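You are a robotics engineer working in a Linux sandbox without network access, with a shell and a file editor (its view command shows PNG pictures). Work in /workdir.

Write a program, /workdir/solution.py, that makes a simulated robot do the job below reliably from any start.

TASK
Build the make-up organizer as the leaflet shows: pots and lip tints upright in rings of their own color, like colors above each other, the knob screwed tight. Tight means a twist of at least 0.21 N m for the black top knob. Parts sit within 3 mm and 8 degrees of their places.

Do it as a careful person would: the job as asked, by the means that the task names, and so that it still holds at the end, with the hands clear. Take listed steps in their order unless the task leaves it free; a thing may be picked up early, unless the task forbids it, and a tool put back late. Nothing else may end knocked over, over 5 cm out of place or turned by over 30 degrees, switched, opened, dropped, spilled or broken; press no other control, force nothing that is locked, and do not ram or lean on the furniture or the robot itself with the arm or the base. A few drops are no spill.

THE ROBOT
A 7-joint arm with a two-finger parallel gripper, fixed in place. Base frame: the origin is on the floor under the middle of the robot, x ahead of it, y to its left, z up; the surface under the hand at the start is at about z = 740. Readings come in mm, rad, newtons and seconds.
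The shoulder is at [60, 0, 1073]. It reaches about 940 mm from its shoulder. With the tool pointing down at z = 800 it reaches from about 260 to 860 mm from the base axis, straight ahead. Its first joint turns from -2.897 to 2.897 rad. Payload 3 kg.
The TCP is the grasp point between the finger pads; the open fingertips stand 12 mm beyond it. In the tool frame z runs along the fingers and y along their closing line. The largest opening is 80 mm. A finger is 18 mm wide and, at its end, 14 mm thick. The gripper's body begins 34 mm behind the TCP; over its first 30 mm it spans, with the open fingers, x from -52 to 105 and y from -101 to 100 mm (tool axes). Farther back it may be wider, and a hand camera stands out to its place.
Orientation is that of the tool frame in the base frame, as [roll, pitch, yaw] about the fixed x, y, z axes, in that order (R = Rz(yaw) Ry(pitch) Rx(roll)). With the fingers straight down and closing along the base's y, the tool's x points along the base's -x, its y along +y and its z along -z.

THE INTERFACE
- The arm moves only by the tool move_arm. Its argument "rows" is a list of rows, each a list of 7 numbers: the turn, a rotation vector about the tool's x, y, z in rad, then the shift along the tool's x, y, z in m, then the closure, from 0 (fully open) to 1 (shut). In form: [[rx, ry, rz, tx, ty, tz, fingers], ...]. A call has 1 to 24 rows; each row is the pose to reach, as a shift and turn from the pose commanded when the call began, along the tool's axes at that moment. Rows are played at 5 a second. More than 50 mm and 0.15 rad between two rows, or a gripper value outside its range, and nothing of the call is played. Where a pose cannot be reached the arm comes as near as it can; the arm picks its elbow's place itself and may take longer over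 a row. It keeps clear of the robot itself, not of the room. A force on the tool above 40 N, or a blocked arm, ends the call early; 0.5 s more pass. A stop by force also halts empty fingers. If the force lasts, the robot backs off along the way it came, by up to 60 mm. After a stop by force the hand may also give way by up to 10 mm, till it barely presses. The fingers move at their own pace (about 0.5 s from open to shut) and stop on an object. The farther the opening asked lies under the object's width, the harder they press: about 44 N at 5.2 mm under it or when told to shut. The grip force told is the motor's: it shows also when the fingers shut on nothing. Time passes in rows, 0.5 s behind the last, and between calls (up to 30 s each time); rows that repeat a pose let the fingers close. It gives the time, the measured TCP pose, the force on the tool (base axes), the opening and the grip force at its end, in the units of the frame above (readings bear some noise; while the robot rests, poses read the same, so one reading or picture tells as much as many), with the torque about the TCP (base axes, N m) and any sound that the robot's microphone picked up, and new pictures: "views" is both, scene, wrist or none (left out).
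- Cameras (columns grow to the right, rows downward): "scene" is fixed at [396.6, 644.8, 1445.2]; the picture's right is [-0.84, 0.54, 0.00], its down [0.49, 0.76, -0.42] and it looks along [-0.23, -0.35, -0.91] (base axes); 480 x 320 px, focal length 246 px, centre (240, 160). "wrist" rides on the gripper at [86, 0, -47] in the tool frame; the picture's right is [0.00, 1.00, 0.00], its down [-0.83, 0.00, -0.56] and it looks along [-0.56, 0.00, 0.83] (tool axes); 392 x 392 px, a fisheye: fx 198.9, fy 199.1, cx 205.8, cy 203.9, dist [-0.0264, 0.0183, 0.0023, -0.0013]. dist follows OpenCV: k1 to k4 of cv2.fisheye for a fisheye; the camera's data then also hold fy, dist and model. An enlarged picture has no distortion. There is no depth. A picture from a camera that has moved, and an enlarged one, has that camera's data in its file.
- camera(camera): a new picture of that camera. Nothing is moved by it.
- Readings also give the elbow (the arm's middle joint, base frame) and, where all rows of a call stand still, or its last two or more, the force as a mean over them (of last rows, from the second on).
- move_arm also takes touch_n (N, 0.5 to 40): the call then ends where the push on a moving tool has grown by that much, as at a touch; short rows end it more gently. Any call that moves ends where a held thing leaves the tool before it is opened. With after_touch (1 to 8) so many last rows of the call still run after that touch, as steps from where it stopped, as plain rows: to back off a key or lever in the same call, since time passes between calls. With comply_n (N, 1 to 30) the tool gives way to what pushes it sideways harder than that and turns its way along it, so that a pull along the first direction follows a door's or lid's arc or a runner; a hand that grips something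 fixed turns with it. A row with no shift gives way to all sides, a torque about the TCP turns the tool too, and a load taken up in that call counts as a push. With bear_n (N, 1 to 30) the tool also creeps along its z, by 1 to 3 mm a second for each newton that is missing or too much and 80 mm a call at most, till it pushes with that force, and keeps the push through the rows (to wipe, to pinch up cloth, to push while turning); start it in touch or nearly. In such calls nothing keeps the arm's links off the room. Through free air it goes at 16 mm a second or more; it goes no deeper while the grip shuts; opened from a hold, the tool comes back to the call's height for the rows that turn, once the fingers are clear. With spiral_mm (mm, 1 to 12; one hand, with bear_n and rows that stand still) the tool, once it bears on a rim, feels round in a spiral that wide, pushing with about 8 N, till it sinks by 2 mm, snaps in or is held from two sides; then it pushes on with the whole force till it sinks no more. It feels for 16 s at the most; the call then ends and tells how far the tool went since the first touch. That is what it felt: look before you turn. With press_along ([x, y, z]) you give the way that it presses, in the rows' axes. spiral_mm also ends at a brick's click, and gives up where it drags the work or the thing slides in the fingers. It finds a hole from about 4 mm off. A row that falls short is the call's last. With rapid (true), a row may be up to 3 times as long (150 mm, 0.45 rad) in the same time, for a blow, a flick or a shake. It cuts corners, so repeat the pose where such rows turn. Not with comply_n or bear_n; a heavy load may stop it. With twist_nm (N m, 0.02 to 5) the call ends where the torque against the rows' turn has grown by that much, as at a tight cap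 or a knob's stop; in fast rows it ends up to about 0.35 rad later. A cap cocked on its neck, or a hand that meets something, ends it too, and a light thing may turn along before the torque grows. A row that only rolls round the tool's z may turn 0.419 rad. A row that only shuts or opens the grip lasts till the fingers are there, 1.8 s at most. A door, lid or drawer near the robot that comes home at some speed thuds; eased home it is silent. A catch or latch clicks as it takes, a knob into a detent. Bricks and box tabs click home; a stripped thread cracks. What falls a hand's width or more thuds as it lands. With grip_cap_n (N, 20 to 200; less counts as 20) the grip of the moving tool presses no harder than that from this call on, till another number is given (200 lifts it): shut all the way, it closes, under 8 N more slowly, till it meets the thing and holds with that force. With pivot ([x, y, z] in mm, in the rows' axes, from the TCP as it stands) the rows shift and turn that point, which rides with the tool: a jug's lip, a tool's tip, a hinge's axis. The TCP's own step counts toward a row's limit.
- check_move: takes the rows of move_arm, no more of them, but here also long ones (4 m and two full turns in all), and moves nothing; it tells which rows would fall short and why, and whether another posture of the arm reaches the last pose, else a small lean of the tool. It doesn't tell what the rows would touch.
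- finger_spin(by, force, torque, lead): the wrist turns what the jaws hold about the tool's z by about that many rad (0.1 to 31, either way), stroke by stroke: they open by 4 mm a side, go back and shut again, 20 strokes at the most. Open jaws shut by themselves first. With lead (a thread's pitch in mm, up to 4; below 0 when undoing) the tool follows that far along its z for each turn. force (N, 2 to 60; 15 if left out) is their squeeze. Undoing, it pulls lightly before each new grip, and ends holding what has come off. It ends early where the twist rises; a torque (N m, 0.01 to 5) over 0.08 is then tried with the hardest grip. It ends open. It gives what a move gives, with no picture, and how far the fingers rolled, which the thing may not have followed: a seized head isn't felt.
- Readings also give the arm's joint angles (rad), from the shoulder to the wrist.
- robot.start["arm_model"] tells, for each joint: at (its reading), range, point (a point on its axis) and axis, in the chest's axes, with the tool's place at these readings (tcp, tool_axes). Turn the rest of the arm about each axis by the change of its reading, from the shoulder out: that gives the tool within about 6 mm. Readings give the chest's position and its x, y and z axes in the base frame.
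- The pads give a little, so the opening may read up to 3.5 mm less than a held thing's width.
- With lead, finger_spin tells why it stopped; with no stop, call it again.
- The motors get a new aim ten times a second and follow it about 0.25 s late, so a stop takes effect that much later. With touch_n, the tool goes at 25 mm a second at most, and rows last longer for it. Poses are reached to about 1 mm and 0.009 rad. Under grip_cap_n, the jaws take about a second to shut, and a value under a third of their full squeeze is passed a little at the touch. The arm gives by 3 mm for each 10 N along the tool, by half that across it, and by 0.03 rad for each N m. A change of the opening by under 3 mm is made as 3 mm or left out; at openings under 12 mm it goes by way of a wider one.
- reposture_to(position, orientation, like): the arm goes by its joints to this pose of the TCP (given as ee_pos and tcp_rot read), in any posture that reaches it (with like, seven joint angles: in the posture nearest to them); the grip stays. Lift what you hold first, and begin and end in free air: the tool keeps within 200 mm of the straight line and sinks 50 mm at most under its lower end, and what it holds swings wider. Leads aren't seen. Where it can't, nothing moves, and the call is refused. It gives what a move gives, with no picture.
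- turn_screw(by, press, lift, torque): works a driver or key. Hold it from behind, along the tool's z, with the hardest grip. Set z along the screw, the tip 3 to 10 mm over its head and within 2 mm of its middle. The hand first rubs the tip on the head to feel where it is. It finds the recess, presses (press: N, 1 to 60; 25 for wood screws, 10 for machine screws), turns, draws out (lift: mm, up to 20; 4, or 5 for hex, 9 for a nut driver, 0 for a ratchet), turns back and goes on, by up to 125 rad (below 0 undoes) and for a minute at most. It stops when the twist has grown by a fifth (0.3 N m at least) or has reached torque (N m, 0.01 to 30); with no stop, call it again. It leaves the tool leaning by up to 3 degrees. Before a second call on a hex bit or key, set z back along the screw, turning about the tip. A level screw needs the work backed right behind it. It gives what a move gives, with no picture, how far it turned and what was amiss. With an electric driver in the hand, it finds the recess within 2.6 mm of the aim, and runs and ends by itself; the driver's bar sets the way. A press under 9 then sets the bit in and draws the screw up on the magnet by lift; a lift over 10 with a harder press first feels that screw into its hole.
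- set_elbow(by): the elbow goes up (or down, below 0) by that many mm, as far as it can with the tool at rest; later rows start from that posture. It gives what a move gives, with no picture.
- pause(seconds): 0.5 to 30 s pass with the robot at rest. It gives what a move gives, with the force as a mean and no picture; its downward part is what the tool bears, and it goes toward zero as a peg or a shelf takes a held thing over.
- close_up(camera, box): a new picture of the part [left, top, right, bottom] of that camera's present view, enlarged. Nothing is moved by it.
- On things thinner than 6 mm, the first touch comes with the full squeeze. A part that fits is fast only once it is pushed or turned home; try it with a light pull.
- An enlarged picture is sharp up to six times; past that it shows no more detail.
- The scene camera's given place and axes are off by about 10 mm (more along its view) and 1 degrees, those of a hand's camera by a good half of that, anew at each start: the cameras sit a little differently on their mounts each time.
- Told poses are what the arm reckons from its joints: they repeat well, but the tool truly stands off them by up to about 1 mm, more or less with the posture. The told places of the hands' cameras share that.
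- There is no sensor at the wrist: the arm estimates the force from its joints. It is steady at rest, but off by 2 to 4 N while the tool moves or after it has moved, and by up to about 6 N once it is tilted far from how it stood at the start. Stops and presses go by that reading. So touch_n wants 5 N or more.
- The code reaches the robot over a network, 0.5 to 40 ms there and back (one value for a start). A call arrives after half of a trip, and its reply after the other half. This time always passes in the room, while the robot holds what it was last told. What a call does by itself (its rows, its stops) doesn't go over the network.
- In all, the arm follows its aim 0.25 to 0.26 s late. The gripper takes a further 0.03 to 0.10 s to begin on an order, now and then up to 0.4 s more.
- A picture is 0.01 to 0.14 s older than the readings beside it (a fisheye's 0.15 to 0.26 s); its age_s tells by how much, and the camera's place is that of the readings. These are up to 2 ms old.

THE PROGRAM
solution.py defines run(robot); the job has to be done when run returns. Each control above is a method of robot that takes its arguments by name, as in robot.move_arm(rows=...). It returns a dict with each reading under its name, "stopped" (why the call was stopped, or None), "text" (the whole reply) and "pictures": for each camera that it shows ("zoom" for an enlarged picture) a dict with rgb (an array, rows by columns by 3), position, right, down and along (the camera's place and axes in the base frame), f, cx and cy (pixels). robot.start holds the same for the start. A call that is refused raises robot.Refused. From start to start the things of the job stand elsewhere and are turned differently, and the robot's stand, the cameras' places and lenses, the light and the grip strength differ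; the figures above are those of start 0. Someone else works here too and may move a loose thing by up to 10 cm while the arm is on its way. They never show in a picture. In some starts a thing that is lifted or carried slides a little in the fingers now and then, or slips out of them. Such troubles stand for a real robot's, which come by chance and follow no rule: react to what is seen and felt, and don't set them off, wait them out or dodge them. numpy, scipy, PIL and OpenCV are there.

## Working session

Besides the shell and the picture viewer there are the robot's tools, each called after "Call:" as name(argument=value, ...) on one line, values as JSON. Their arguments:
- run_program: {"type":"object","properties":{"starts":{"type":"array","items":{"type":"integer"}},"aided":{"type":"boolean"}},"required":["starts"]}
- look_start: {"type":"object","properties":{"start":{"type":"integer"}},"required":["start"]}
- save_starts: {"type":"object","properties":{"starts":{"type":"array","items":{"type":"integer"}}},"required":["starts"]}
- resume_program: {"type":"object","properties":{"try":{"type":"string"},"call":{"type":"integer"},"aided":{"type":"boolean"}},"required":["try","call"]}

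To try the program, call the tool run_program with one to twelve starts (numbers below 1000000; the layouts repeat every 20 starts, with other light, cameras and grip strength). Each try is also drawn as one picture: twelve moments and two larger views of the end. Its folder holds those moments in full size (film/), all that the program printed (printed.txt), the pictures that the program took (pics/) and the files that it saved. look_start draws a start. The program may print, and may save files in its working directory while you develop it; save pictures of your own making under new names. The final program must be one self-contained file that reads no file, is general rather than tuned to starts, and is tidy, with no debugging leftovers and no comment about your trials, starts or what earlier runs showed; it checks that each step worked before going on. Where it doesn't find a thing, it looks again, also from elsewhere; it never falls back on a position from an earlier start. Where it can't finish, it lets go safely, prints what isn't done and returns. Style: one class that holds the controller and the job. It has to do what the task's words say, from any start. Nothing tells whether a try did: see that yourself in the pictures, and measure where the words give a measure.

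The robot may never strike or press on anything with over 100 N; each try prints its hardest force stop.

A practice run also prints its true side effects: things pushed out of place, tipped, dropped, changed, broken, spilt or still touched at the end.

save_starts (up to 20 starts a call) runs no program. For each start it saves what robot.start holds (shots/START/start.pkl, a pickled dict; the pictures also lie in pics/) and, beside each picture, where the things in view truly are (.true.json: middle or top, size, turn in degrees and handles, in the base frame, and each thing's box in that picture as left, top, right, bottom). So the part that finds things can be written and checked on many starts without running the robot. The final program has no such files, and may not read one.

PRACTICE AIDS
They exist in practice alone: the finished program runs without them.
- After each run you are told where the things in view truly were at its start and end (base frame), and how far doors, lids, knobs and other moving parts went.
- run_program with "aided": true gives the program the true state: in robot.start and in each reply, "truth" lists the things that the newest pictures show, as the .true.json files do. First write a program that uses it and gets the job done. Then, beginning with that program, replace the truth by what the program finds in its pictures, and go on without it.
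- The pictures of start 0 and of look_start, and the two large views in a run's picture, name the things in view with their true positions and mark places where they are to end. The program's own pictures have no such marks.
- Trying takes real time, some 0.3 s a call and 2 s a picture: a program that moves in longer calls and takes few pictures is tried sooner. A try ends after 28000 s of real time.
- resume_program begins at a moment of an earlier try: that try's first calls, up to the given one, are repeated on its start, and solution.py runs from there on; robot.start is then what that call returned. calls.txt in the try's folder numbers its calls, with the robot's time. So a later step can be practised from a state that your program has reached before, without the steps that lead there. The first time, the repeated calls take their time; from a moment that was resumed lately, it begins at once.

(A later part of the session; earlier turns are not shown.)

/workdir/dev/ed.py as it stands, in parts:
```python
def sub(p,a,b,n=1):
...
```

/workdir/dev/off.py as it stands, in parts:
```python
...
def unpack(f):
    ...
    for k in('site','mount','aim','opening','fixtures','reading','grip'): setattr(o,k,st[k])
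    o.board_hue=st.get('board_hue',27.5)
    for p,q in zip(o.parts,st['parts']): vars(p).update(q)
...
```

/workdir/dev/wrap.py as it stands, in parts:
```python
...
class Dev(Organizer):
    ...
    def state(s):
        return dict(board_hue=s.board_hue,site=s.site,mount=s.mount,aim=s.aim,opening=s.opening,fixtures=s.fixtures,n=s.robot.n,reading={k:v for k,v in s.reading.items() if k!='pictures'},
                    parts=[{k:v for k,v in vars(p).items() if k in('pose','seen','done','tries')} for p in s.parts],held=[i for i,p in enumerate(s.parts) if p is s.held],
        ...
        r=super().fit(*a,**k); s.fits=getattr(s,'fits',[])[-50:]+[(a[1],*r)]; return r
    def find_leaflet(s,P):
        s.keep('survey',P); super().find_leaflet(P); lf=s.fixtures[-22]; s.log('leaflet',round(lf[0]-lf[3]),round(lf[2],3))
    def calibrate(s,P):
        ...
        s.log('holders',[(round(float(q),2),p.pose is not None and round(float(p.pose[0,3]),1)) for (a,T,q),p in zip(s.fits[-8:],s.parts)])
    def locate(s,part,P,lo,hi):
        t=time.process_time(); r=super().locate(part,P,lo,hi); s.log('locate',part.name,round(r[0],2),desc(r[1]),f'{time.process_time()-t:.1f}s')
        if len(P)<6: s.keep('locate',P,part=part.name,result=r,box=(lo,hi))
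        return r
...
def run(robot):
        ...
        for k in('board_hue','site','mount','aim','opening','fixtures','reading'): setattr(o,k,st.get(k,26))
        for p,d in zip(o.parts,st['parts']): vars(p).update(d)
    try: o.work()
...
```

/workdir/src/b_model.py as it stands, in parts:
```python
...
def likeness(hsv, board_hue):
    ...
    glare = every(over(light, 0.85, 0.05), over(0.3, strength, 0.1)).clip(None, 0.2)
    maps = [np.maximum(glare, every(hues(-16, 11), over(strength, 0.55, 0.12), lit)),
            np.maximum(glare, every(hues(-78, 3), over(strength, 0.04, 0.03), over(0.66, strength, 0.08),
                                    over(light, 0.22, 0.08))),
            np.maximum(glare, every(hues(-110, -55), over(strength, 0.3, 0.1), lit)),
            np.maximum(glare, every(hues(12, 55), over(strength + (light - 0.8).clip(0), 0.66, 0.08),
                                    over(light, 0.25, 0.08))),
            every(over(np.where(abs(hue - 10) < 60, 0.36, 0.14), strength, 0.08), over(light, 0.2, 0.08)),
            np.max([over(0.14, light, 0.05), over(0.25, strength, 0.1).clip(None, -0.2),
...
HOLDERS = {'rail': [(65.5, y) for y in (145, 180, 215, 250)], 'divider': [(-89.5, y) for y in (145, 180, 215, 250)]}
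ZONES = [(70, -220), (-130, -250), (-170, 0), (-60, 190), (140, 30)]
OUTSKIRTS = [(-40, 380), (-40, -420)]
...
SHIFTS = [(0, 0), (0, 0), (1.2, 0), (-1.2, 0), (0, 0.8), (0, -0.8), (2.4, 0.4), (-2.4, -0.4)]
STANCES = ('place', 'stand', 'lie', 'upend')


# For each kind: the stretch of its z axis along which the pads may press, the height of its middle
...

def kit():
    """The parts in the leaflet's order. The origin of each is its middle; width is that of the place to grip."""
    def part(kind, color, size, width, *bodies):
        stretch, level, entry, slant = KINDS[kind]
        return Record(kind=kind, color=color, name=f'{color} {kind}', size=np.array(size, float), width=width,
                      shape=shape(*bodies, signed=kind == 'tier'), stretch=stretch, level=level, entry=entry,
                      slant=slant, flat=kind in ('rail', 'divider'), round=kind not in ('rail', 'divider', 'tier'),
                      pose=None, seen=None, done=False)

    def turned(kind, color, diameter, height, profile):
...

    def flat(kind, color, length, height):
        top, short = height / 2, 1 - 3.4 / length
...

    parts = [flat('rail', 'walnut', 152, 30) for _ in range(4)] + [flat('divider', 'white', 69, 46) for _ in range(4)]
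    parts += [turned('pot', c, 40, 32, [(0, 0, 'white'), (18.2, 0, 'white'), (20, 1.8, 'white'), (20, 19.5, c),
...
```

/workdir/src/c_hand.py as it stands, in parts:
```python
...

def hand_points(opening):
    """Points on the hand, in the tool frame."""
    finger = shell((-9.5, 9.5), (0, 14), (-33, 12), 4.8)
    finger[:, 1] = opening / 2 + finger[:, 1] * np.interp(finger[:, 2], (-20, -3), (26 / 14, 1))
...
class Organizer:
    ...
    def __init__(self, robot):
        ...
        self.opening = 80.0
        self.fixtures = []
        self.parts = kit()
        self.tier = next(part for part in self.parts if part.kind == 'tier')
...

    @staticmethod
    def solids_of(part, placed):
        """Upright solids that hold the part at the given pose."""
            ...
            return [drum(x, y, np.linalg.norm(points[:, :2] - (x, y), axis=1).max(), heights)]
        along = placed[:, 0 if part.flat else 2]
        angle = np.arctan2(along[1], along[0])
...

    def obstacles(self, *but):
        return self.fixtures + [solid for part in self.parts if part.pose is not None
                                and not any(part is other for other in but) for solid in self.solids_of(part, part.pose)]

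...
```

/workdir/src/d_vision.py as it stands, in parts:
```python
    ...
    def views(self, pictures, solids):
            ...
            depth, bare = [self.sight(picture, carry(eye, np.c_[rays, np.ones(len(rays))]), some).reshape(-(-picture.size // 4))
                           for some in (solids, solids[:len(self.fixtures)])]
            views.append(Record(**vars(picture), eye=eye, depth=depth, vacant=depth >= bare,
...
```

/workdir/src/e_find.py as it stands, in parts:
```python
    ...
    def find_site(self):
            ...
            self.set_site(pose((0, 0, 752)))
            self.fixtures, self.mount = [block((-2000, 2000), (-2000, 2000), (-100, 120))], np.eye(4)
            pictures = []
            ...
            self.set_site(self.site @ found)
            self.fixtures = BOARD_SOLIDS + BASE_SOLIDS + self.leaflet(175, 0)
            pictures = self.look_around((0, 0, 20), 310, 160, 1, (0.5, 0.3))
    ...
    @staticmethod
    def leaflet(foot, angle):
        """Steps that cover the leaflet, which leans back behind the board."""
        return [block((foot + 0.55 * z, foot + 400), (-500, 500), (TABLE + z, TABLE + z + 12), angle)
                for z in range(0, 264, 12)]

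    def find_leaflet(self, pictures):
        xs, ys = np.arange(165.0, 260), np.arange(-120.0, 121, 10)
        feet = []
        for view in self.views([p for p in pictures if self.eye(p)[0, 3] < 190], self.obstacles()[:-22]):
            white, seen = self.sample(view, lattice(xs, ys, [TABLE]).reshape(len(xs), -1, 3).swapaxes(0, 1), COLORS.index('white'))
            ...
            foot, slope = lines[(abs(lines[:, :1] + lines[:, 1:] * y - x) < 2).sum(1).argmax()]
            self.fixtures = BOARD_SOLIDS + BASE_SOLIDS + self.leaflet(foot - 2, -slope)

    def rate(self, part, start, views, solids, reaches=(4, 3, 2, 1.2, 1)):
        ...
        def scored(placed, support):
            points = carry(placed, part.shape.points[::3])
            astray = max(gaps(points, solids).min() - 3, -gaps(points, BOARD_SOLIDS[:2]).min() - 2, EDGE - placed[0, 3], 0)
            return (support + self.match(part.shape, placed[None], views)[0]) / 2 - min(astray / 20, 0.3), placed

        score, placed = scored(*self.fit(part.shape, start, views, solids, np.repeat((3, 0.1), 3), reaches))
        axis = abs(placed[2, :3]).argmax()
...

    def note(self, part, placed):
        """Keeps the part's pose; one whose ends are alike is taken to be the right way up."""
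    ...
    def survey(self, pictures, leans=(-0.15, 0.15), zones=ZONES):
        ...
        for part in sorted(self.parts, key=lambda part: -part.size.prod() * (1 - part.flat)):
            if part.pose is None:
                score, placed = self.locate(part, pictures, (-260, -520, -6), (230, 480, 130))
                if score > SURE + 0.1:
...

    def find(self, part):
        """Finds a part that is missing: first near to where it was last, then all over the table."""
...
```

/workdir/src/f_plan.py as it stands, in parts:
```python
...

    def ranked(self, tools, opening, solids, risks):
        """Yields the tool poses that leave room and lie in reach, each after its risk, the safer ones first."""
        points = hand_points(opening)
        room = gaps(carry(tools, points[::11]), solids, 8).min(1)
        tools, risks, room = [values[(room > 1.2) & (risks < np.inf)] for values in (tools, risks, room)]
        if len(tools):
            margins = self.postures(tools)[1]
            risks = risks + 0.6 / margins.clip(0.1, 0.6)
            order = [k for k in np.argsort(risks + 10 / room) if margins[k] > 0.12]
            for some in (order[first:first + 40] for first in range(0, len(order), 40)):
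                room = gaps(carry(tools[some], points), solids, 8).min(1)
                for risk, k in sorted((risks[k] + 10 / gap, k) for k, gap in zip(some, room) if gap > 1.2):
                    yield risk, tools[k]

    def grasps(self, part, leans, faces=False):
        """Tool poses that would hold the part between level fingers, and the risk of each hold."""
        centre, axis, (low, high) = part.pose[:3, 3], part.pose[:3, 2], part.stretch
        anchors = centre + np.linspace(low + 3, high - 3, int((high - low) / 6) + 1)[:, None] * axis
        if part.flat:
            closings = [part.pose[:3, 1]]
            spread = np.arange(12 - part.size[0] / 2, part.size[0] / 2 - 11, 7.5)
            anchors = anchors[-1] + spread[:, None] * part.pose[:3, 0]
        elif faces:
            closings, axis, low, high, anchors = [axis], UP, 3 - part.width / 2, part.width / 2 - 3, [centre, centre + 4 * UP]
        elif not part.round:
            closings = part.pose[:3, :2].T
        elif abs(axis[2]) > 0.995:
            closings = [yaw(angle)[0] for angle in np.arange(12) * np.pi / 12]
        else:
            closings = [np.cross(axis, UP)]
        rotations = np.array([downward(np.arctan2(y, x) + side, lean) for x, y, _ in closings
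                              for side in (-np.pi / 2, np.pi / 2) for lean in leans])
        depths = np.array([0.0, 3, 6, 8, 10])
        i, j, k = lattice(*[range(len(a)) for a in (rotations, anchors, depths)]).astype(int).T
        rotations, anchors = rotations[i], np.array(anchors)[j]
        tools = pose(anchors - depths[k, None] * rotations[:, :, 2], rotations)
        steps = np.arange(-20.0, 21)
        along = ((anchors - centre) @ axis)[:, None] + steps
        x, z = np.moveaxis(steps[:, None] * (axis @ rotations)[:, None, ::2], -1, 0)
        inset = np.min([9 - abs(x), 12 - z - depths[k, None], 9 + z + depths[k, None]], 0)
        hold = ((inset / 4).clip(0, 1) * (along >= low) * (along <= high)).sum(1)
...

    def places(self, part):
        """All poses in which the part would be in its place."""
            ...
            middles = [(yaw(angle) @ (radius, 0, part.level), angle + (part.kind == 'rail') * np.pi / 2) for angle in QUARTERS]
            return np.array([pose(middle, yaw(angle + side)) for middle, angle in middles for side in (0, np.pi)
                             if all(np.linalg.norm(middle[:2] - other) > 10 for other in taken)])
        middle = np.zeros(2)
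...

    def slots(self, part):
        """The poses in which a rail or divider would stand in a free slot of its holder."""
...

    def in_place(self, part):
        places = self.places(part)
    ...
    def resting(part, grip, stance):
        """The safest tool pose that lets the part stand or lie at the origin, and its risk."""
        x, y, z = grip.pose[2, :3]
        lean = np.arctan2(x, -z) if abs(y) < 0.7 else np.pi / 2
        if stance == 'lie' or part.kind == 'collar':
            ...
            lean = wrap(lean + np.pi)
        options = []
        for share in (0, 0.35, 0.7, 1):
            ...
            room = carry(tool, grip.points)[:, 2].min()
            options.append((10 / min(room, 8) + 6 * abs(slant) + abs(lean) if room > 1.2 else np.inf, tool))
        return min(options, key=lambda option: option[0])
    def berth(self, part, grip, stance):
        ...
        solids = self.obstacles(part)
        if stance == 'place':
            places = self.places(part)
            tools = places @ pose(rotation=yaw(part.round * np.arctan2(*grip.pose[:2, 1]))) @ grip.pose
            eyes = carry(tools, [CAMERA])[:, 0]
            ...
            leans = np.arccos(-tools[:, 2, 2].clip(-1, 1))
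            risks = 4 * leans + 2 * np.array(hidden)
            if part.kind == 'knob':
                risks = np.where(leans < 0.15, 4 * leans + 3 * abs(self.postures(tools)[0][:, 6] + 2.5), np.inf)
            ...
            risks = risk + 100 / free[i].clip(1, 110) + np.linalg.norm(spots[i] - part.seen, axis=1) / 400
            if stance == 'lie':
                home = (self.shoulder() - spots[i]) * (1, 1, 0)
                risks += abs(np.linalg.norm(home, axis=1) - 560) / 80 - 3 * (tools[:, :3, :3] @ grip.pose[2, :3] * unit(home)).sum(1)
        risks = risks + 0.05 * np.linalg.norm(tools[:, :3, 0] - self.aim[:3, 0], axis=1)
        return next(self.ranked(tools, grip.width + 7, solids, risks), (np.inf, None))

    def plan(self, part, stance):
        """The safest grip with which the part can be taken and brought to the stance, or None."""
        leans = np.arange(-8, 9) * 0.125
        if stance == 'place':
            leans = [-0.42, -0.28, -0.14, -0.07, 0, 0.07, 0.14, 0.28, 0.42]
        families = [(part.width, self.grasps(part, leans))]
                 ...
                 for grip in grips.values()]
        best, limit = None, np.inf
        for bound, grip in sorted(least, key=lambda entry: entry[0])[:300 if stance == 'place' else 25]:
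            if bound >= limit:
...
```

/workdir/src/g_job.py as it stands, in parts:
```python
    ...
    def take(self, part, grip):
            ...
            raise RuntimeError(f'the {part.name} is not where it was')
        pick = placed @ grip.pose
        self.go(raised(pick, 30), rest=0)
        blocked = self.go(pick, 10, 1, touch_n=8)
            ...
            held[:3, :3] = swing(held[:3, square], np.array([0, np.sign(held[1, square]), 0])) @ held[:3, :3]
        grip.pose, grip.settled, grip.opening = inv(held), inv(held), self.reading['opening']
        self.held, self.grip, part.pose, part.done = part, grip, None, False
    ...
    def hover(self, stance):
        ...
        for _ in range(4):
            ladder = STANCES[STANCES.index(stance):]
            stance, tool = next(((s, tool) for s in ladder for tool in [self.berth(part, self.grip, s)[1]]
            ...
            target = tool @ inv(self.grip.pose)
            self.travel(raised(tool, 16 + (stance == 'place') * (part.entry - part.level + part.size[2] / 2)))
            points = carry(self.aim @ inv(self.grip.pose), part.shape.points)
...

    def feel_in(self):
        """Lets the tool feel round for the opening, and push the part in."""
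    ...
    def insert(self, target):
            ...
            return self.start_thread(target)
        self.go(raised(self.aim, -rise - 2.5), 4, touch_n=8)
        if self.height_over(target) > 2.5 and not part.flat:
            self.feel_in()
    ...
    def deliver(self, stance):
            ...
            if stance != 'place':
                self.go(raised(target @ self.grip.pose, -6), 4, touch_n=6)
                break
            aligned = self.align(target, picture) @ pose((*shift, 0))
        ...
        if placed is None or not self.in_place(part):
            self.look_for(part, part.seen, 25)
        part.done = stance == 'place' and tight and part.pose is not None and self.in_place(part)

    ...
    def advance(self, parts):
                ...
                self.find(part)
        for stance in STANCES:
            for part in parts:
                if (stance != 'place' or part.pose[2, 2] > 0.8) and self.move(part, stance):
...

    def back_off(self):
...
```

```bash
cd /workdir && grep -n "left the tool\|TROUBLE" runs/*/log.txt runs/*/printed.txt | cut -c1-220; for r in 016_start0 021_start0; do n=$(grep -o "\[[0-9]* move_arm\] stopped.*left" runs/$r/log.txt | head -1 | grep -o "[0-9]*" | head -1); echo $r $n; sed -n "$((n-6)),$((n+1))p" runs/$r/calls.txt; done; for r in runs/017* runs/018*; do echo $r; head -c 1200 $r/printed.txt; done | cut -c1-200 | head -90
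```

```text
runs/016_start0/log.txt:64:   [405 move_arm] stopped in row 11: the held thing left the tool; the commanded pose is now the measured one | None | 
runs/016_start0/log.txt:65: 405 t670 !! TROUBLE RuntimeError('the walnut rail slipped out of the fingers')
runs/016_start0/log.txt:118: 506 t808 !! TROUBLE RuntimeError('the walnut rail is not where it was')
runs/016_start0/log.txt:907:1385 t1412 !! TROUBLE RuntimeError('a move was cut short: out of reach')
runs/019_start1/log.txt:25: 130 t250 !! TROUBLE RuntimeError('the walnut rail is not where it was')
runs/019_start1/log.txt:32: 158 t298 !! TROUBLE RuntimeError('the walnut rail is not where it was')
runs/021_start0/log.txt:144:   [412 move_arm] stopped in row 12: the held thing left the tool; the commanded pose is now the measured one | None | 
runs/021_start0/log.txt:145: 412 t764 !! TROUBLE RuntimeError('the pink pot slipped out of the fingers')
runs/021_start0/log.txt:183: 518 t952 !! TROUBLE LookupError('the red pot cannot be gripped')
runs/017_start9/printed.txt:3: 1 2 3 a move was cut short: stopped in row 3: the held thing left the tool; the commanded pose is now the measured one
runs/018_start9/printed.txt:4:4 rail17 t98 [5.2, 0.0] [': stopped in row 4: the held thing left the tool; None', 'a d[  2.6  -0.2 -30.2] tilt0']
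016_start0 405
399 659.7 s move_arm
400 661.9 s move_arm
401 663.2 s move_arm
402 664.5 s move_arm
403 667.3 s move_arm
404 667.3 s close_up
405 670.1 s move_arm
406 671.5 s move_arm
021_start0 412
406 755.8 s move_arm
407 755.8 s close_up
408 756.7 s move_arm
409 758.6 s move_arm
410 760.0 s move_arm
411 761.1 s move_arm
412 764.1 s move_arm
413 765.4 s move_arm
runs/017_start0

0 rail0 t23 [4.1, 4.1, 4.1, 4.3, 4.1] ['a d[-0.2  1.  -2.7] tilt0']
 (hit) 1 2 3 (hit) 4 
5 divider-14 t123 [4.1, 4.1, 4.1, 4.1, 4.1] ['a d[-2.   0.8 -2.7] tilt3']
 (hit) 6 
7 divider-14 t159 [4.1, 4.1, 4.1, 4.1, 4.1] ['a d[-2.1 -0.1  0.4] tilt0']
 8 9 
10 pot0 t221 [38.9, 38.9, 38.9, 38.6, 38.6] ['a d[ 0.2 -1.1 -3.2] tilt0']
 11
runs/017_start1
0 1 2 3 a move was cut short: stopped in row 2: the force on the tool passed its limit at 56 N (the readings are from after the stop); the commanded pose is now the measured one
runs/017_start2
0 (hit) 1 
2 rail0 t60 [4.2, 4.2, 4.2, 4.2, 4.2] ['a d[-0.1 -0.2 -7.8] tilt0']
 (hit) 3 (hit) 4 (hit) 5 (hit) 
6 divider-14 t139 [4.2, 4.2, 4.2, 4.2, 4.2] ['a d[-1.9  0.2 -2.8] tilt4']
 (hit) 
7 divider-14 t157 [4.9, 4.2, 4.2, 4.2, 4.2] ['a d[-3.6 -0.3 -9.6] tilt4']
 (hit) 8 
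9 pot0 t198 [38.4, 38.4, 38.4, 38.4, 38.4] ['a d[ 0.9  0.7 -4.9] tilt2']
 a move was cut short: stopped in row 6: the force on the tool passed its limit at 40 N (the readings are from after the stop); the commanded pose is now the measured one
runs/017_start20
0 (hit) 1 2 3 4 5 6 7 8 9 10 11
runs/017_start5
0 (hit) 
1 rail41 t42 [4.4, 4.4, 4.4, 4.4, 4.4] ['a d[-2.9 -0.4 -0.7] tilt0']
 
2 rail0 t61 [4.4, 4.4, 4.4, 4.4, 4.4] ['a d[-2.6  0.5 -0.2] tilt0']
 
3 rail41 t79 [4.4, 4.4, 4.4, 4.4, 4.4] ['a d[-2.8  0.3 -0.2] tilt0']
 
4 divider-14 t106 [4.4, 4.4, 4.4, 4.4, 4.4] ['a d[-2.8 -0.2 -0.7] tilt0']
 (hit) 
5 divider-14 t124 [4.4, 4.4, 4.4, 4.4, 4.4] ['a d[-2.6  0.6  0.1] tilt0']
 (hit) a move was cut short: stopped in row 1: the force on the tool passed its limit at 61 N (the readings are from after the stop); the commanded pose is now the measured one
runs/017_start9

0 rail0 t24 [4.4, 4.4, 4.4, 5.2, 4.4] ['a d[-0.3  0.1 -2.4] tilt0']
 1 2 3 a move was cut short: stopped in row 3: the held thing left the tool; the commanded pose is now the measured one
runs/018_start0
0 1 (hit) 2 (hit) 
3 rail34 t80 [4.1, 4.1, 4.1, 4.1, 4.1] ['a d[-1.2  0.4 -1.9] tilt0']
 (hit) 4:gone 5:gone 6 (hit) 7 (hit) 8:gone 9:gone 10 11 12:gone 13:gone 14 15 (hit)
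runs/018_start2
0 1 2 3 4 5 6 7 8 9 10 11 12 13 14 15
runs/018_start9
0 1 (hit) 2 
3 rail34 t83 [4.4, 4.4, 4.4, 4.4, 4.4] ['a d[-1.5  0.  -1.9] tilt0']
 (hit) 
4 rail17 t98 [5.2, 0.0] [': stopped in row 4: the held thing left the tool; None', 'a d[  2.6  -0.2 -30.2] tilt0']
 5 (hit) 
6 rail17 t133 [4.4, 4.4, 4.4, 4.4, 4.4] ['a d[-1.4 -0.4 -5.5] tilt1']
 (hit) 7:gone 8 
9 rail34 t172 [5.2, 5.2, 5.2, 5.2, 5.2] ['a d[-2.  -0.6 -0.4] tilt0']
 (hit) 
10 rail34 t192 [4.4, 4.4, 4.4, 4.4, 4.4] ['a d[-2.2 -0.  -6.1] tilt0']
 (hit) 11:gone 
12 rail17 t212 [5.2, 5.2, 5.2, 5.2, 5.2] ['a d[-1.9 -0.6  0. ] tilt0']
 (hit) 13 
14 rail17 t250 [4.4, 4.4, 4.4, 4.4, 4.4] ['a d[-0.5 -0.7 -5.7] tilt0']
 (hit) 15:gone
```

```bash
cd /workdir && cat > tmp/s4.py <<'E'
exec(open('/workdir/dev/off.py').read())
P=hand_points(53)
for l in range(-90,91,10):
    Q=P@downward(0,np.radians(l)).T; f=Q[:len(P)-len(HAND_BODY),2].min(); print(l,round(f,1),round(Q[-len(HAND_BODY):,2].min(),1))
print(len(P))
o,P,d=unpack(glob.glob('/workdir/runs/021*/end.pkl')[0]); print(o.robot.start['arm_model']['range'],o.shoulder())
for lean in(.8,1.05,1.3,1.57,-.8,-1.05,-1.3,-1.57):
    print(lean,[[round(float(m),1) for m in o.postures([pose((x,y,120),downward(h,lean)) for h in(0,np.pi/2,np.pi,-np.pi/2)])[1]] for x,y in((15,145),(115,250),(-105,145))])
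E
python tmp/s4.py; ls runs/021_start0/pics | sed -n '60,70p'; python dev/show.py 021 315 367 293
```

```text
-90 -9.5 -111.1
-80 -11.4 -98.1
-70 -13.0 -82.2
-60 -14.2 -63.7
-50 -15.0 -46.5
-40 -15.3 -29.7
-30 -15.1 -12.1
-20 -14.5 5.9
-10 -13.5 23.8
0 -12.0 32.0
10 -13.5 26.7
20 -14.5 19.1
30 -15.1 7.6
40 -15.3 -4.1
50 -15.0 -15.7
60 -14.2 -26.8
70 -13.0 -37.1
80 -11.4 -46.2
90 -9.5 -54.0
2193
[[-2.86234, 2.86234], [-1.72788, 1.72788], [-2.86234, 2.86234], [0.10472, 3.03687], [-2.86234, 2.86234], [-0.57596, 3.12414], [-3.64774, 2.07694]] [-562.25  -41.86  320.11]
0.8 [[0.6, 0.9, -0.3, 0.8], [-1.0, -1.0, 0.5, 0.8], [1.0, 0.9, -0.3, 0.7]]
1.05 [[-1.0, 0.9, -0.6, 0.8], [-1.0, -1.0, -0.2, 0.8], [1.0, 0.9, -0.5, 0.6]]
1.3 [[-1.0, 0.8, -0.6, 0.6], [-1.0, -1.0, -0.4, 0.6], [0.8, 0.9, -0.5, 0.6]]
1.57 [[-1.0, 0.6, -0.6, 0.6], [-1.0, -1.0, -0.4, 0.5], [0.5, 0.9, -0.5, 0.5]]
-0.8 [[-0.5, 0.8, 0.6, -0.3], [0.2, 0.8, -1.0, -1.0], [-0.6, 0.7, 0.7, -0.5]]
-1.05 [[-0.8, 0.8, -1.0, -0.4], [-0.7, 0.8, -1.0, -1.0], [-0.8, 0.6, 0.7, -0.6]]
-1.3 [[-0.9, 0.6, -1.0, -0.4], [-0.8, 0.6, -1.0, -1.0], [-0.9, 0.6, 0.8, -0.6]]
-1.57 [[-1.0, 0.6, -1.0, -0.3], [-0.9, 0.5, -1.0, -1.0], [-1.1, 0.5, 0.5, -0.6]]
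117_zoom.png
123_zoom.json
123_zoom.png
126_zoom.json
126_zoom.png
130_zoom.json
130_zoom.png
135_zoom.json
135_zoom.png
138_zoom.json
138_zoom.png
```

View /workdir/tmp/a.png

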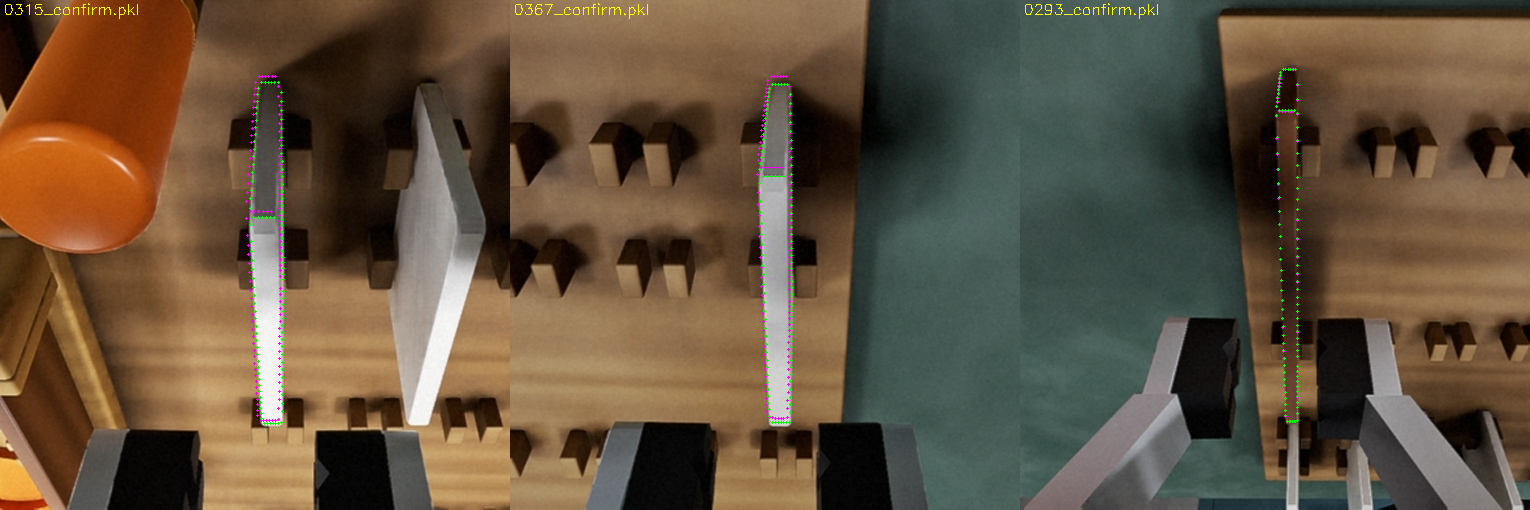

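```bash
cd /workdir && cat > tmp/e1.py <<'E'
exec(open('/workdir/dev/ed.py').read())
# --- sheen
sub(B,"""    maps = [np.maximum(glare, every(hues(-16, 11), over(strength, 0.55, 0.12), lit)),
""","""    sheen = every(over(light, 0.72, 0.05), over(strength, 0.02, 0.05)).clip(None, 0.05)
    maps = [np.max([glare, every(hues(-28, 11), sheen), every(hues(-16, 11), over(strength, 0.55, 0.12), lit)], 0),
""")
sub(B,"""            np.maximum(glare, every(hues(-110, -55), over(strength, 0.3, 0.1), lit)),
            np.maximum(glare, every(hues(12, 55), over(strength + (light - 0.8).clip(0), 0.66, 0.08),
                                    over(light, 0.25, 0.08))),
""","""            np.max([glare, every(hues(-110, -55), sheen), every(hues(-110, -55), over(strength, 0.3, 0.1), lit)], 0),
            np.max([glare, every(hues(board_hue + 3, 70), sheen), every(
                hues(12, 55), over(strength + (light - 0.8).clip(0), 0.66, 0.08), over(light, 0.25, 0.08))], 0),
""")
sub(B,"""ZONES = [""","""CLIPS = [(x, y) for x in (15.5, 115.5) for _, y in HOLDERS['rail']]
ZONES = [""")
sub(B,"""STANCES = ('place', 'stand', 'lie', 'upend')

""","""# The turns that leave a rail or divider as it was.
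FLIPS = pose(rotation=turn(np.vstack([np.zeros(3), np.pi * np.eye(3)])))
""")
sub(B,"""        return Record(kind=kind, color=color, name=f'{color} {kind}', size=np.array(size, float), width=width,
                      shape=shape(*bodies, signed=kind == 'tier'), stretch=stretch, level=level, entry=entry,
                      slant=slant, flat=kind in ('rail', 'divider'), round=kind not in ('rail', 'divider', 'tier'),
                      pose=None, seen=None, done=False)
""","""        flat = kind in HOLDERS
        return Record(kind=kind, color=color, name=f'{color} {kind}', size=np.array(size, float), width=width,
                      shape=shape(*bodies, signed=kind == 'tier'), stretch=stretch, level=level, entry=entry,
                      stances=('place', 'stand', 'upend', 'lie') if flat else ('place', 'stand', 'lie', 'upend'),
                      slant=slant, flat=flat, round=not flat and kind != 'tier', pose=None, seen=None, done=False)
""")
sub(B,"    def flat(kind, color, length, height):","    def plate(kind, color, length, height):")
sub(B,"parts = [flat('rail', 'walnut', 152, 30) for _ in range(4)] + [flat('divider'","parts = [plate('rail', 'walnut', 152, 30) for _ in range(4)] + [plate('divider'")
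sub(C,"along = placed[:, 0 if part.flat else 2]","along = placed[:, 0 if part.flat and abs(placed[2, 0]) < 0.9 else 2]")
sub(C,"        self.fixtures = []\n","        self.fixtures, self.leaflet = [], []\n")
sub(C,"        return self.fixtures + [solid for part in self.parts if part.pose is not None\n                                and not any(part is other for other in but) for solid in self.solids_of(part, part.pose)]",
"""        return self.fixtures + self.leaflet + self.loose_solids(*but)""")
sub(C,"    def obstacles(self, *but):","""    def loose_solids(self, but=None):
        return [solid for part in self.parts if part.pose is not None and part is not but
                for solid in self.solids_of(part, part.pose)]

    def obstacles(self, *but):""")
sub(C,"def obstacles(self, *but):\n        return self.fixtures + self.leaflet + self.loose_solids(*but)","def obstacles(self, but=None):\n        return self.fixtures + self.leaflet + self.loose_solids(but)")
sub(D,"solids[:len(self.fixtures)])]","solids[:len(self.fixtures + self.leaflet)])]")
sub(E,"            self.fixtures, self.mount = [block((-2000, 2000), (-2000, 2000), (-100, 120))], np.eye(4)","            self.fixtures, self.leaflet, self.mount = [block((-2000, 2000), (-2000, 2000), (-100, 120))], [], np.eye(4)")
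sub(E,"self.fixtures = BOARD_SOLIDS + BASE_SOLIDS + self.leaflet(175, 0)","self.fixtures, self.leaflet = BOARD_SOLIDS + BASE_SOLIDS, leaflet(175, 0)")
sub(E,"self.fixtures = BOARD_SOLIDS + BASE_SOLIDS + self.leaflet(foot - 2, -slope)","self.leaflet = leaflet(foot - 2, -slope)")
sub(E,"self.obstacles()[:-22]","self.fixtures")
span(E,"    @staticmethod\n    def leaflet","    def find_leaflet","")
sub(B,"def kit():",'''def leaflet(foot, angle):
    """Steps that cover the leaflet, which leans back behind the board."""
    return [block((foot + 0.55 * z, foot + 400), (-500, 500), (TABLE + z, TABLE + z + 12), angle)
            for z in range(0, 264, 12)]


def kit():''')
sub(E,"""            astray = max(gaps(points, solids).min() - 3, -gaps(points, BOARD_SOLIDS[:2]).min() - 2, EDGE - placed[0, 3], 0)
""","""            astray = max(gaps(points, props).min() - 3, -gaps(points, BOARD_SOLIDS[:2]).min() - 2,
                         -gaps(points, self.leaflet).min() - 15, EDGE - placed[0, 3], 0)
""")
sub(E,"        score, placed = scored(*self.fit(part.shape, start, views, solids, np.repeat","        props = self.fixtures + self.loose_solids(part)\n        score, placed = scored(*self.fit(part.shape, start, views, solids, np.repeat")
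span(E,"    def locate(","    def note(",'''    def locate(self, part, pictures, low, high, hints=(), decoys=()):
        """The best score and pose for the part, lying in any way between two corners but not at the decoys."""
        if not pictures:
            return 0, None
        solids = self.obstacles(part)
        views = self.views(pictures, solids)
        turns = np.array([yaw(angle) for angle in np.arange(16) * np.pi / 8])
        stances = {'tier': [turns], 'collar': [turns[:1], turns @ turn([np.pi / 2, 0, 0])]}.get(
            part.kind, [turns, turns @ turn([np.pi / 2, 0, 0])] + [turn([[np.pi, 0, 0]])] * part.round)
        keys = part.shape.skin[part.shape.colors == COLORS.index(part.color)]
        seeds = self.seeds(part.color, views, [np.arange(a, b, 6) for a, b in zip(low, high)])
        if len(seeds):
            seeds = seeds[(gaps(seeds, self.fixtures + self.loose_solids(part), 75) < 75) & (gaps(seeds, self.leaflet) > -15)]
        in_ring = (np.linalg.norm(abs(seeds[:, :2]) - POT_RING, axis=1) < 27) & (seeds[:, 2] < PLATE + 14)
        finds = [(0, None)]

        def consider(start, views):
            score, placed = self.rate(part, start, views, solids)
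            if all(np.linalg.norm(placed[:3, 3] - decoy) > 25 for decoy in decoys):
                finds.append((score, placed))
                finds.sort(key=lambda find: -find[0])

        for placed in [*hints, *self.slots(part, 'stand')[::len(FLIPS)]]:
            if (placed[:3, 3] > low).all() and (placed[:3, 3] < high).all():
                consider(placed, views)
        for seed in seeds[np.argsort(in_ring, kind='stable')][:14]:
            if finds[0][0] > SURE + 0.25:
                break
            near = [view for view in views if self.pixels(view, seed + lattice(*[(-8, 8)] * 3))[2].any()]
            for rotations in stances:
                rotations = rotations[np.arange(128) % len(rotations)]
                shares = self.random.random((128, 1))
                anchors = self.random.choice(keys, 128) * shares + keys.mean(0) * (1 - shares)
                poses = pose(seed - (rotations @ anchors[..., None])[..., 0], rotations)
                poses = poses[np.argsort(-self.match(part.shape, poses, near))[:7]]
                score, placed = self.search(part.shape, poses, near, 3, np.array([0.3, 0.3, 1]) * min(0.25, 8 / part.size.max()))
                if score > max(0.1, finds[0][0] - 0.35):
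                    consider(placed, near)
        return finds[0]

''')
span(E,"            if part.pose is None:\n                score, placed = self.locate(part, pictures, (-260","    def find(self",'''            decoys = []
            while part.pose is None and len(decoys) < 3:
                score, placed = self.locate(part, pictures, (-260, -520, -6), (230, 480, 150), decoys=decoys)
                if score < 0.2:
                    break
                if score > SURE + 0.2:
                    self.note(part, placed)
                elif not self.look_for(part, placed[:3, 3], 30, [placed]):
                    decoys.append(placed[:3, 3])

    def look_for(self, part, spot, span, hints=()):
        """Looks for the part within a span of the spot, and tells whether it is there."""
        part.pose, reach = None, span + part.size.max() / 2
        pictures = self.look_around(spot, 190 + reach, reach, 3, (-0.25, 0.05, 0.3))
        low, high, decoys = spot - reach, spot + reach, []
        while len(decoys) < 3:
            score, placed = self.locate(part, pictures, (*low[:2], max(low[2], -6)), (*high[:2], min(high[2], 150)), hints, decoys)
            if span <= 40 and score > SURE:
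                self.note(part, placed)
            if span <= 40 or score < 0.15 or self.look_for(part, placed[:3, 3], 15, [placed]):
                break
            decoys.append(placed[:3, 3])
        return part.pose is not None

''')
# --- planning
span(F,"    def ranked(","    def places(",'''    def ranked(self, tools, opening, solids, risks):
        """Yields the tool poses that leave room and lie in reach, each after its risk, the safer ones first."""
        points, least = hand_points(opening), 0.3 if self.held else 1.2
        tools, risks = tools[risks < np.inf], risks[risks < np.inf]
        room = gaps(carry(tools, points[::11]), solids, 8).min(1) if len(tools) else risks
        tools, risks, room = tools[room > least], risks[room > least], room[room > least]
        if len(tools):
            margins = self.postures(tools)[1]
            risks = risks + 0.6 / margins.clip(0.1, 0.6)
            order = [k for k in np.argsort(risks + 7 / room) if margins[k] > least / 10]
            for some in (order[first:first + 40] for first in range(0, len(order), 40)):
                room = gaps(carry(tools[some], points), solids, 8).min(1)
                for risk, k in sorted((risks[k] + 7 / gap, k) for k, gap in zip(some, room) if gap > least):
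                    yield risk, tools[k]

    @staticmethod
    def pinches(part, leans, axis):
        """Ways to hold a rail or divider across one of its axes: the width, tool poses, and the length of each hold."""
        x, y, z = part.pose[:3, axis]
        closing = yaw(np.arctan2(y, x)) @ turn([0, -np.clip(np.arcsin(z), -0.25, 0.25), 0])
        rotations = np.array([closing @ downward(side, lean) for side in (-np.pi / 2, np.pi / 2) for lean in leans])
        steps = [np.arange(3.75, part.size[0] / 2 - 2, 7.5), np.arange(5, 18, 0.75),
                 part.size[2] / 2 + np.array([-9, -5, -3, -1, 1, 4])]
        spots = carry(part.pose, lattice(*[[0] if k == axis else np.r_[-s, s] for k, s in enumerate(steps)]))
        tools = pose(spots[:, None], rotations).reshape(-1, 4, 4)
        inside = (part.size / 2 - abs(carry(inv(part.pose) @ tools, PAD)) + 0.75) / 1.5
        hold = np.delete(inside, axis, 2).clip(0, 1).prod(2).mean(1) * 21
        return abs(closing[:, 0] @ part.pose[:3, :3]) @ part.size, tools, hold * (hold > (5 if axis == 1 else 0.45))

    @staticmethod
    def grasps(part, leans, ends):
        """Ways to hold another part by its sides or its ends: the width, tool poses, and the length of each hold."""
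        centre, axis, (low, high) = part.pose[:3, 3], part.pose[:3, 2], part.stretch
        anchors = centre + np.linspace(low + 3, high - 3, int((high - low) / 6) + 1)[:, None] * axis
        if ends:
            closings, axis, low, high, anchors = [axis], UP, 3 - part.width / 2, part.width / 2 - 3, [centre, centre + 4 * UP]
        elif not part.round:
            closings = part.pose[:3, :2].T
        elif abs(axis[2]) > 0.995:
            closings = [yaw(angle)[0] for angle in np.arange(12) * np.pi / 12]
        else:
            closings = [np.cross(axis, UP)]
        rotations = np.array([downward(np.arctan2(y, x) + side, lean) for x, y, _ in closings
                              for side in (-np.pi / 2, np.pi / 2) for lean in leans])
        depths = np.array([0.0, 3, 6, 8, 10])
        i, j, k = lattice(*[range(len(a)) for a in (rotations, anchors, depths)]).astype(int).T
        rotations, anchors = rotations[i], np.array(anchors)[j]
        steps = np.arange(-20.0, 21)
        along = ((anchors - centre) @ axis)[:, None] + steps
        x, z = np.moveaxis(steps[:, None] * (axis @ rotations)[:, None, ::2], -1, 0)
        inset = np.min([9 - abs(x), 12 - z - depths[k, None], 9 + z + depths[k, None]], 0)
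        hold = ((inset / 4).clip(0, 1) * (along >= low) * (along <= high)).sum(1)
        tools = pose(anchors - depths[k, None] * rotations[:, :, 2], rotations)
        return part.size[2] if ends else part.width, tools, hold * (hold > 5)

    def grips(self, part, stance):
        """The grips for which there is room round the part, each with its risk."""
        leans = [-0.42, -0.28, -0.14, -0.07, 0, 0.07, 0.14, 0.28, 0.42] if stance == 'place' else np.arange(-8, 9) * 0.125
        slopes = abs(part.pose[2, :3])
        if part.flat:
            axes = {'place': [1], 'stand': [0, 1], 'upend': [2], 'lie': [0, 2]}[stance]
            ways = [self.pinches(part, leans, axis) for axis in axes
                    if slopes[axis] < (0.75 if axis == 1 or stance == 'lie' else 0.3) and part.size[axis] < 75]
        else:
            by_ends = stance == 'lie' and slopes[2] < 0.15 and part.size[2] < 50
            ways = [self.grasps(part, leans, ends) for ends in range(1 + by_ends)]
        grips = {}
        for width, tools, hold in ways:
            arms = (part.pose[:3, 3] - tools[:, :3, 3]) * (1, 1, 0)
            risks = 60 / (hold.clip(0, 16) + 2) + np.linalg.norm(arms, axis=1) / 40 + 1.5 * tools[:, 2, 0] ** 2
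            if part.flat:
                risks += ((arms * tools[:, :3, 0]).sum(1) + part.size[0] / 2 - 50).clip(0) / 30
            points = hand_points(min(width + 7, 80))
            for risk, tool in self.ranked(tools, min(width + 12, 80), self.obstacles(), np.where(hold > 0, risks, np.inf)):
                held = (inv(tool) @ part.pose)[:3] * (25, 25, 25, 0.5)
                grips.setdefault(tuple(np.round(held[:, 2 * part.round:]).ravel()),
                                 Record(pose=inv(part.pose) @ tool, width=width, points=points, risk=risk))
        return grips.values()

''')
sub(F,"""            return np.array([pose(middle, yaw(angle + side)) for middle, angle in middles for side in (0, np.pi)
""","""            return np.array([pose(middle, yaw(angle)) @ flip for middle, angle in middles for flip in FLIPS
""")
span(F,"    def slots(","    def in_place(",'''    def slots(self, part, stance):
        """The poses in which a rail or divider would stand, upright or on end, in free clips of the holders."""
        if not part.flat:
            return []
        if stance == 'upend':
            slots = [pose((*at, part.size[0] / 2), turn([0, np.pi / 2, 0])) for at in CLIPS]
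        else:
            slots = [pose((*at, part.size[2] / 2)) for at in HOLDERS[part.kind] + CLIPS * (part.kind == 'divider')]
        others = self.loose_solids(part)
        return [slot @ flip for slot in slots if gaps(carry(slot, part.shape.points), others).min() > 5 for flip in FLIPS]

''')
span(F,"        x, y, z = grip.pose[2, :3]\n        lean","        options = []",'''        x, y, z = grip.pose[{'lie': 1, 'upend': 0}.get(stance, 2) if part.flat else 2, :3]
        lean = np.arctan2(x, -z) if abs(y) < 0.7 else np.pi / 2
        if part.flat or part.kind == 'collar' or stance == 'lie':
            lean = wrap(2 * lean + np.pi * (stance == 'lie' and not part.flat)) / 2
        elif stance == 'upend':
            lean = wrap(lean + np.pi)
''')
sub(F,"options.append((10 / min(room, 8)","options.append((7 / min(room, 8)")
sub(F,"""        if stance == 'place':
            places = self.places(part)
            tools =""","""        if stance == 'place' or part.flat and stance != 'lie':
            places = self.places(part) if stance == 'place' else np.reshape(self.slots(part, stance), (-1, 4, 4))
            tools =""")
sub(F,"""            risks = 4 * leans + 2 * np.array(hidden)
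""","""            risks = np.where(leans < 1.6, (4 if stance == 'place' else 1) * leans + 2 * np.array(hidden), np.inf)
""")
sub(F,"            if stance == 'lie':\n                home","            if stance == 'lie' and part.round:\n                home")
sub(F,"            if stance == 'lie' and part.round:\n                home","            if stance == 'lie' and part.round:\n                home")
sub(F,"self.ranked(tools, grip.width + 7, solids, risks)","self.ranked(tools, min(grip.width + 7, 80), solids, risks)")
span(F,"        leans = np.arange(-8, 9) * 0.125\n        if stance == 'place':\n            leans = [","        best, limit",'''        least = [(grip.risk + 1.9 + (0 if stance == 'place' else self.resting(part, grip, stance)[0]), grip)
                 for grip in self.grips(part, stance)]
''')
sub(F,"[:300 if stance == 'place' else 25]","[:300 if stance == 'place' or part.flat else 25]")
sub(C,"\n\ndef hand_points(","PAD = lattice(np.arange(-8.25, 9, 1.5), [0], np.arange(-8.25, 12, 1.5))\n\n\ndef hand_points(")
sub(C,"7))])\nPAD","7))])\nPAD")
# --- handling
span(G,"        pick = placed @ grip.pose\n","        grip.pose, grip.settled",'''        by_edges = part.flat and abs(grip.pose[1, 1]) < 0.5
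        pick = raised(placed @ grip.pose, -1.2 * by_edges)
        self.go(raised(pick, 30), rest=0)
        blocked = self.go(pick, 10, 1, touch_n=8) and self.tool()[2, 3] > pick[2, 3] + 2.5
        if not blocked:
            self.set_jaws(0)
        opening = self.reading['opening']
        if blocked or not min(grip.width, part.size[1]) - 3 - part.round < opening < grip.width + 2.5:
            self.set_jaws(grip.width + 12)
            part.pose = None
            raise RuntimeError(f'the fingers missed the {part.name}')
        held = inv(self.tool()) @ placed
        held[1, 3] = 0
        square = abs(part.size - opening).argmin() if part.flat else abs(held[1, :3]).argmax()
        if part.round and abs(held[1, 2]) < 0.7:
            held[:3, :3] = swing(held[:3, 2], unit(held[:3, 2] * (1, 0, 1))) @ held[:3, :3]
        else:
            held[:3, :3] = swing(held[:3, square], np.array([0, np.copysign(1, held[1, square]), 0])) @ held[:3, :3]
        if part.flat:
            grip.width = part.size[square]
''')
sub(G,"inv(held), inv(held), self.reading['opening']","inv(held), inv(held), opening")
sub(G,"min(grip.width, part.size[1]) - 3 - part.round <","min(grip.width, part.size[1]) - (3 if part.flat else 4) <")
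sub(G,"ladder = STANCES[STANCES.index(stance):]","ladder = part.stances[part.stances.index(stance):]")
sub(G,"raised(tool, 16 + (stance == 'place') * (part.entry - part.level + part.size[2] / 2))","raised(tool, 16 + (part.entry - part.level + part.size[2] / 2 if stance == 'place' else 4))")
span(G,"        self.go(raised(self.aim, -rise - 2.5), 4, touch_n=8)\n","        if self.height_over(target) > 2.5 and","        self.lower(target)\n")
sub(G,"    def feel_in(self):",'''    def lower(self, target):
        """Lowers the part till it stands at the target's height or something keeps it up. Tells how high it stays."""
        height = self.height_over(target)
        for _ in range(4):
            self.go(raised(self.aim, -height - 2.5), 4, touch_n=7)
            before, height = height, self.height_over(target)
            if height < 2.5 or height > before - 1.5:
                break
        return height

    def set_down(self, target, in_clips):
        """Lowers the part onto a free spot, or feels for the slot between the clips."""
        start = self.aim
        for shift in (0, 1.5, -1.5, 3, -3, 4.5, -4.5) if in_clips else ():
            self.go(raised(self.aim, start[2, 3] - self.aim[2, 3]), 8, 0)
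            self.settle(pose((0, shift, 0)) @ start)
            if self.lower(target) < 5:
                return
        self.go(raised(self.aim, -self.height_over(target) - 6), 4, touch_n=6)

    def feel_in(self):''')
sub(G,"""        self.lower(target)
        if self.height_over(target) > 2.5 and not part.flat:""","""        if self.lower(target) > 2.5 and not part.flat:""")
sub(G,"                self.go(raised(target @ self.grip.pose, -6), 4, touch_n=6)\n","                self.set_down(target, part.flat and stance != 'lie')\n")
sub(G,"            self.look_for(part, part.seen, 25)\n        part.done","            self.look_for(part, part.seen, 25, [target])\n        part.done")
span(G,"        for stance in STANCES:\n            for part in parts:","    def back_off",'''        on_base = [part for part in parts if abs(carry(part.pose, part.shape.points)[:, :2]).max(1).min() < 90]
        for group in (on_base, parts):
            for rung in range(4):
                if any((rung or part.pose[2, 2] > 0.8) and self.move(part, part.stances[rung]) for part in group):
                    return
        others = [other for other in self.parts if other.pose is not None and not other.done and other.kind != parts[0].kind
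                  and apart(other.pose, parts[0].pose)[0] < 170 and other.round]
        for other in sorted(others, key=lambda other: apart(other.pose, parts[0].pose)[0]):
            if any(self.move(other, stance) for stance in other.stances[1:]):
                return
        parts[0].pose = None
        raise RuntimeError(f'the {parts[0].name} cannot be gripped')

''')
sub(W,"s.keep('survey',P); super().find_leaflet(P); lf=s.fixtures[-22]","s.keep('survey',P); super().find_leaflet(P); lf=s.leaflet[0]")
sub(W,"fixtures=s.fixtures,","fixtures=s.fixtures,leaflet=s.leaflet,")
sub(W,"def locate(s,part,P,lo,hi):\n        t=time.process_time(); r=super().locate(part,P,lo,hi)","def locate(s,part,P,lo,hi,hints=(),decoys=()):\n        t=time.process_time(); r=super().locate(part,P,lo,hi,hints,decoys)")
sub(W,"box=(lo,hi))","box=(lo,hi),hints=hints,truth=s.robot.truth)")
sub(W,"        for p,d in zip(o.parts,st['parts'])","        o.leaflet=st.get('leaflet') or o.fixtures[-22:]; o.fixtures=BOARD_SOLIDS+BASE_SOLIDS\n        for p,d in zip(o.parts,st['parts'])")
sub('/workdir/dev/off.py',"    o.board_hue=st.get","    o.leaflet=st.get('leaflet') or o.fixtures[-22:]; o.fixtures=BOARD_SOLIDS+BASE_SOLIDS\n    o.board_hue=st.get")
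E
cp -r src tmp/src_021; python tmp/e1.py && grep -n "STANCES\|self.leaflet(" src/*.py; cat > tmp/v12.py <<'E'
exec(open('/workdir/dev/off.py').read())
for r in sys.argv[1:]:
  for f in sorted(glob.glob(f'/workdir/runs/{r}*/*_survey.pkl')):
    o,P,d=unpack(f); o.find_leaflet(P); o.find_in_holders(P); print(f.split('/')[-2],sum(p.pose is not None for p in o.parts))
    for part in sorted(o.parts[8:],key=lambda p:-p.size.prod()):
        t=time.time(); s,T=o.locate(part,P,(-260,-520,-6),(230,480,150)); print(f'  {part.name} {s:.2f}',None if T is None else (T[:3,3].round().astype(int).tolist(),round(float(T[2,2]),2)),f'{time.time()-t:.0f}s')
        if s>.4: o.note(part,T)
E
python tmp/v12.py 021 019
```

```text
021_start0 8
  tier 0.45 ([81, -190, 11], 1.0) 6s
  red pot 0.58 ([-138, -319, 4], 1.0) 8s
  purple pot 0.75 ([-31, -182, 16], 1.0) 4s
  pink pot 0.82 ([-119, -145, 16], 1.0) 4s
  orange pot 0.58 ([-1, -309, 4], 1.0) 15s
  red tint 0.75 ([-180, -144, 23], 1.0) 4s
  purple tint 0.81 ([-175, -45, 23], 1.0) 5s
  pink tint 0.70 ([-215, -98, -2], -0.0) 5s
  orange tint 0.71 ([-152, 125, 35], 1.0) 5s
  black knob 0.53 ([152, 102, 12], 1.0) 10s
  brass collar 0.70 ([128, 0, 7], 1.0) 5s
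019_start1 8
  tier 0.48 ([89, -209, 13], 1.0) 7s
  red pot 0.70 ([-51, -302, 6], 1.0) 5s
  purple pot 0.76 ([-40, -145, 17], 1.0) 4s
  pink pot 0.82 ([-175, 10, 5], 1.0) 4s
  orange pot 0.70 ([-137, -240, 18], 1.0) 5s
  red tint 0.64 ([-183, 187, 24], 1.0) 4s
  purple tint 0.68 ([-112, 117, 36], 1.0) 5s
  pink tint 0.73 ([-178, -117, 24], 1.0) 5s
  orange tint 0.69 ([-184, 84, 24], 1.0) 5s
  black knob 0.52 ([134, -40, 12], 1.0) 13s
  brass collar 0.54 ([152, 35, 8], 1.0) 11s
```

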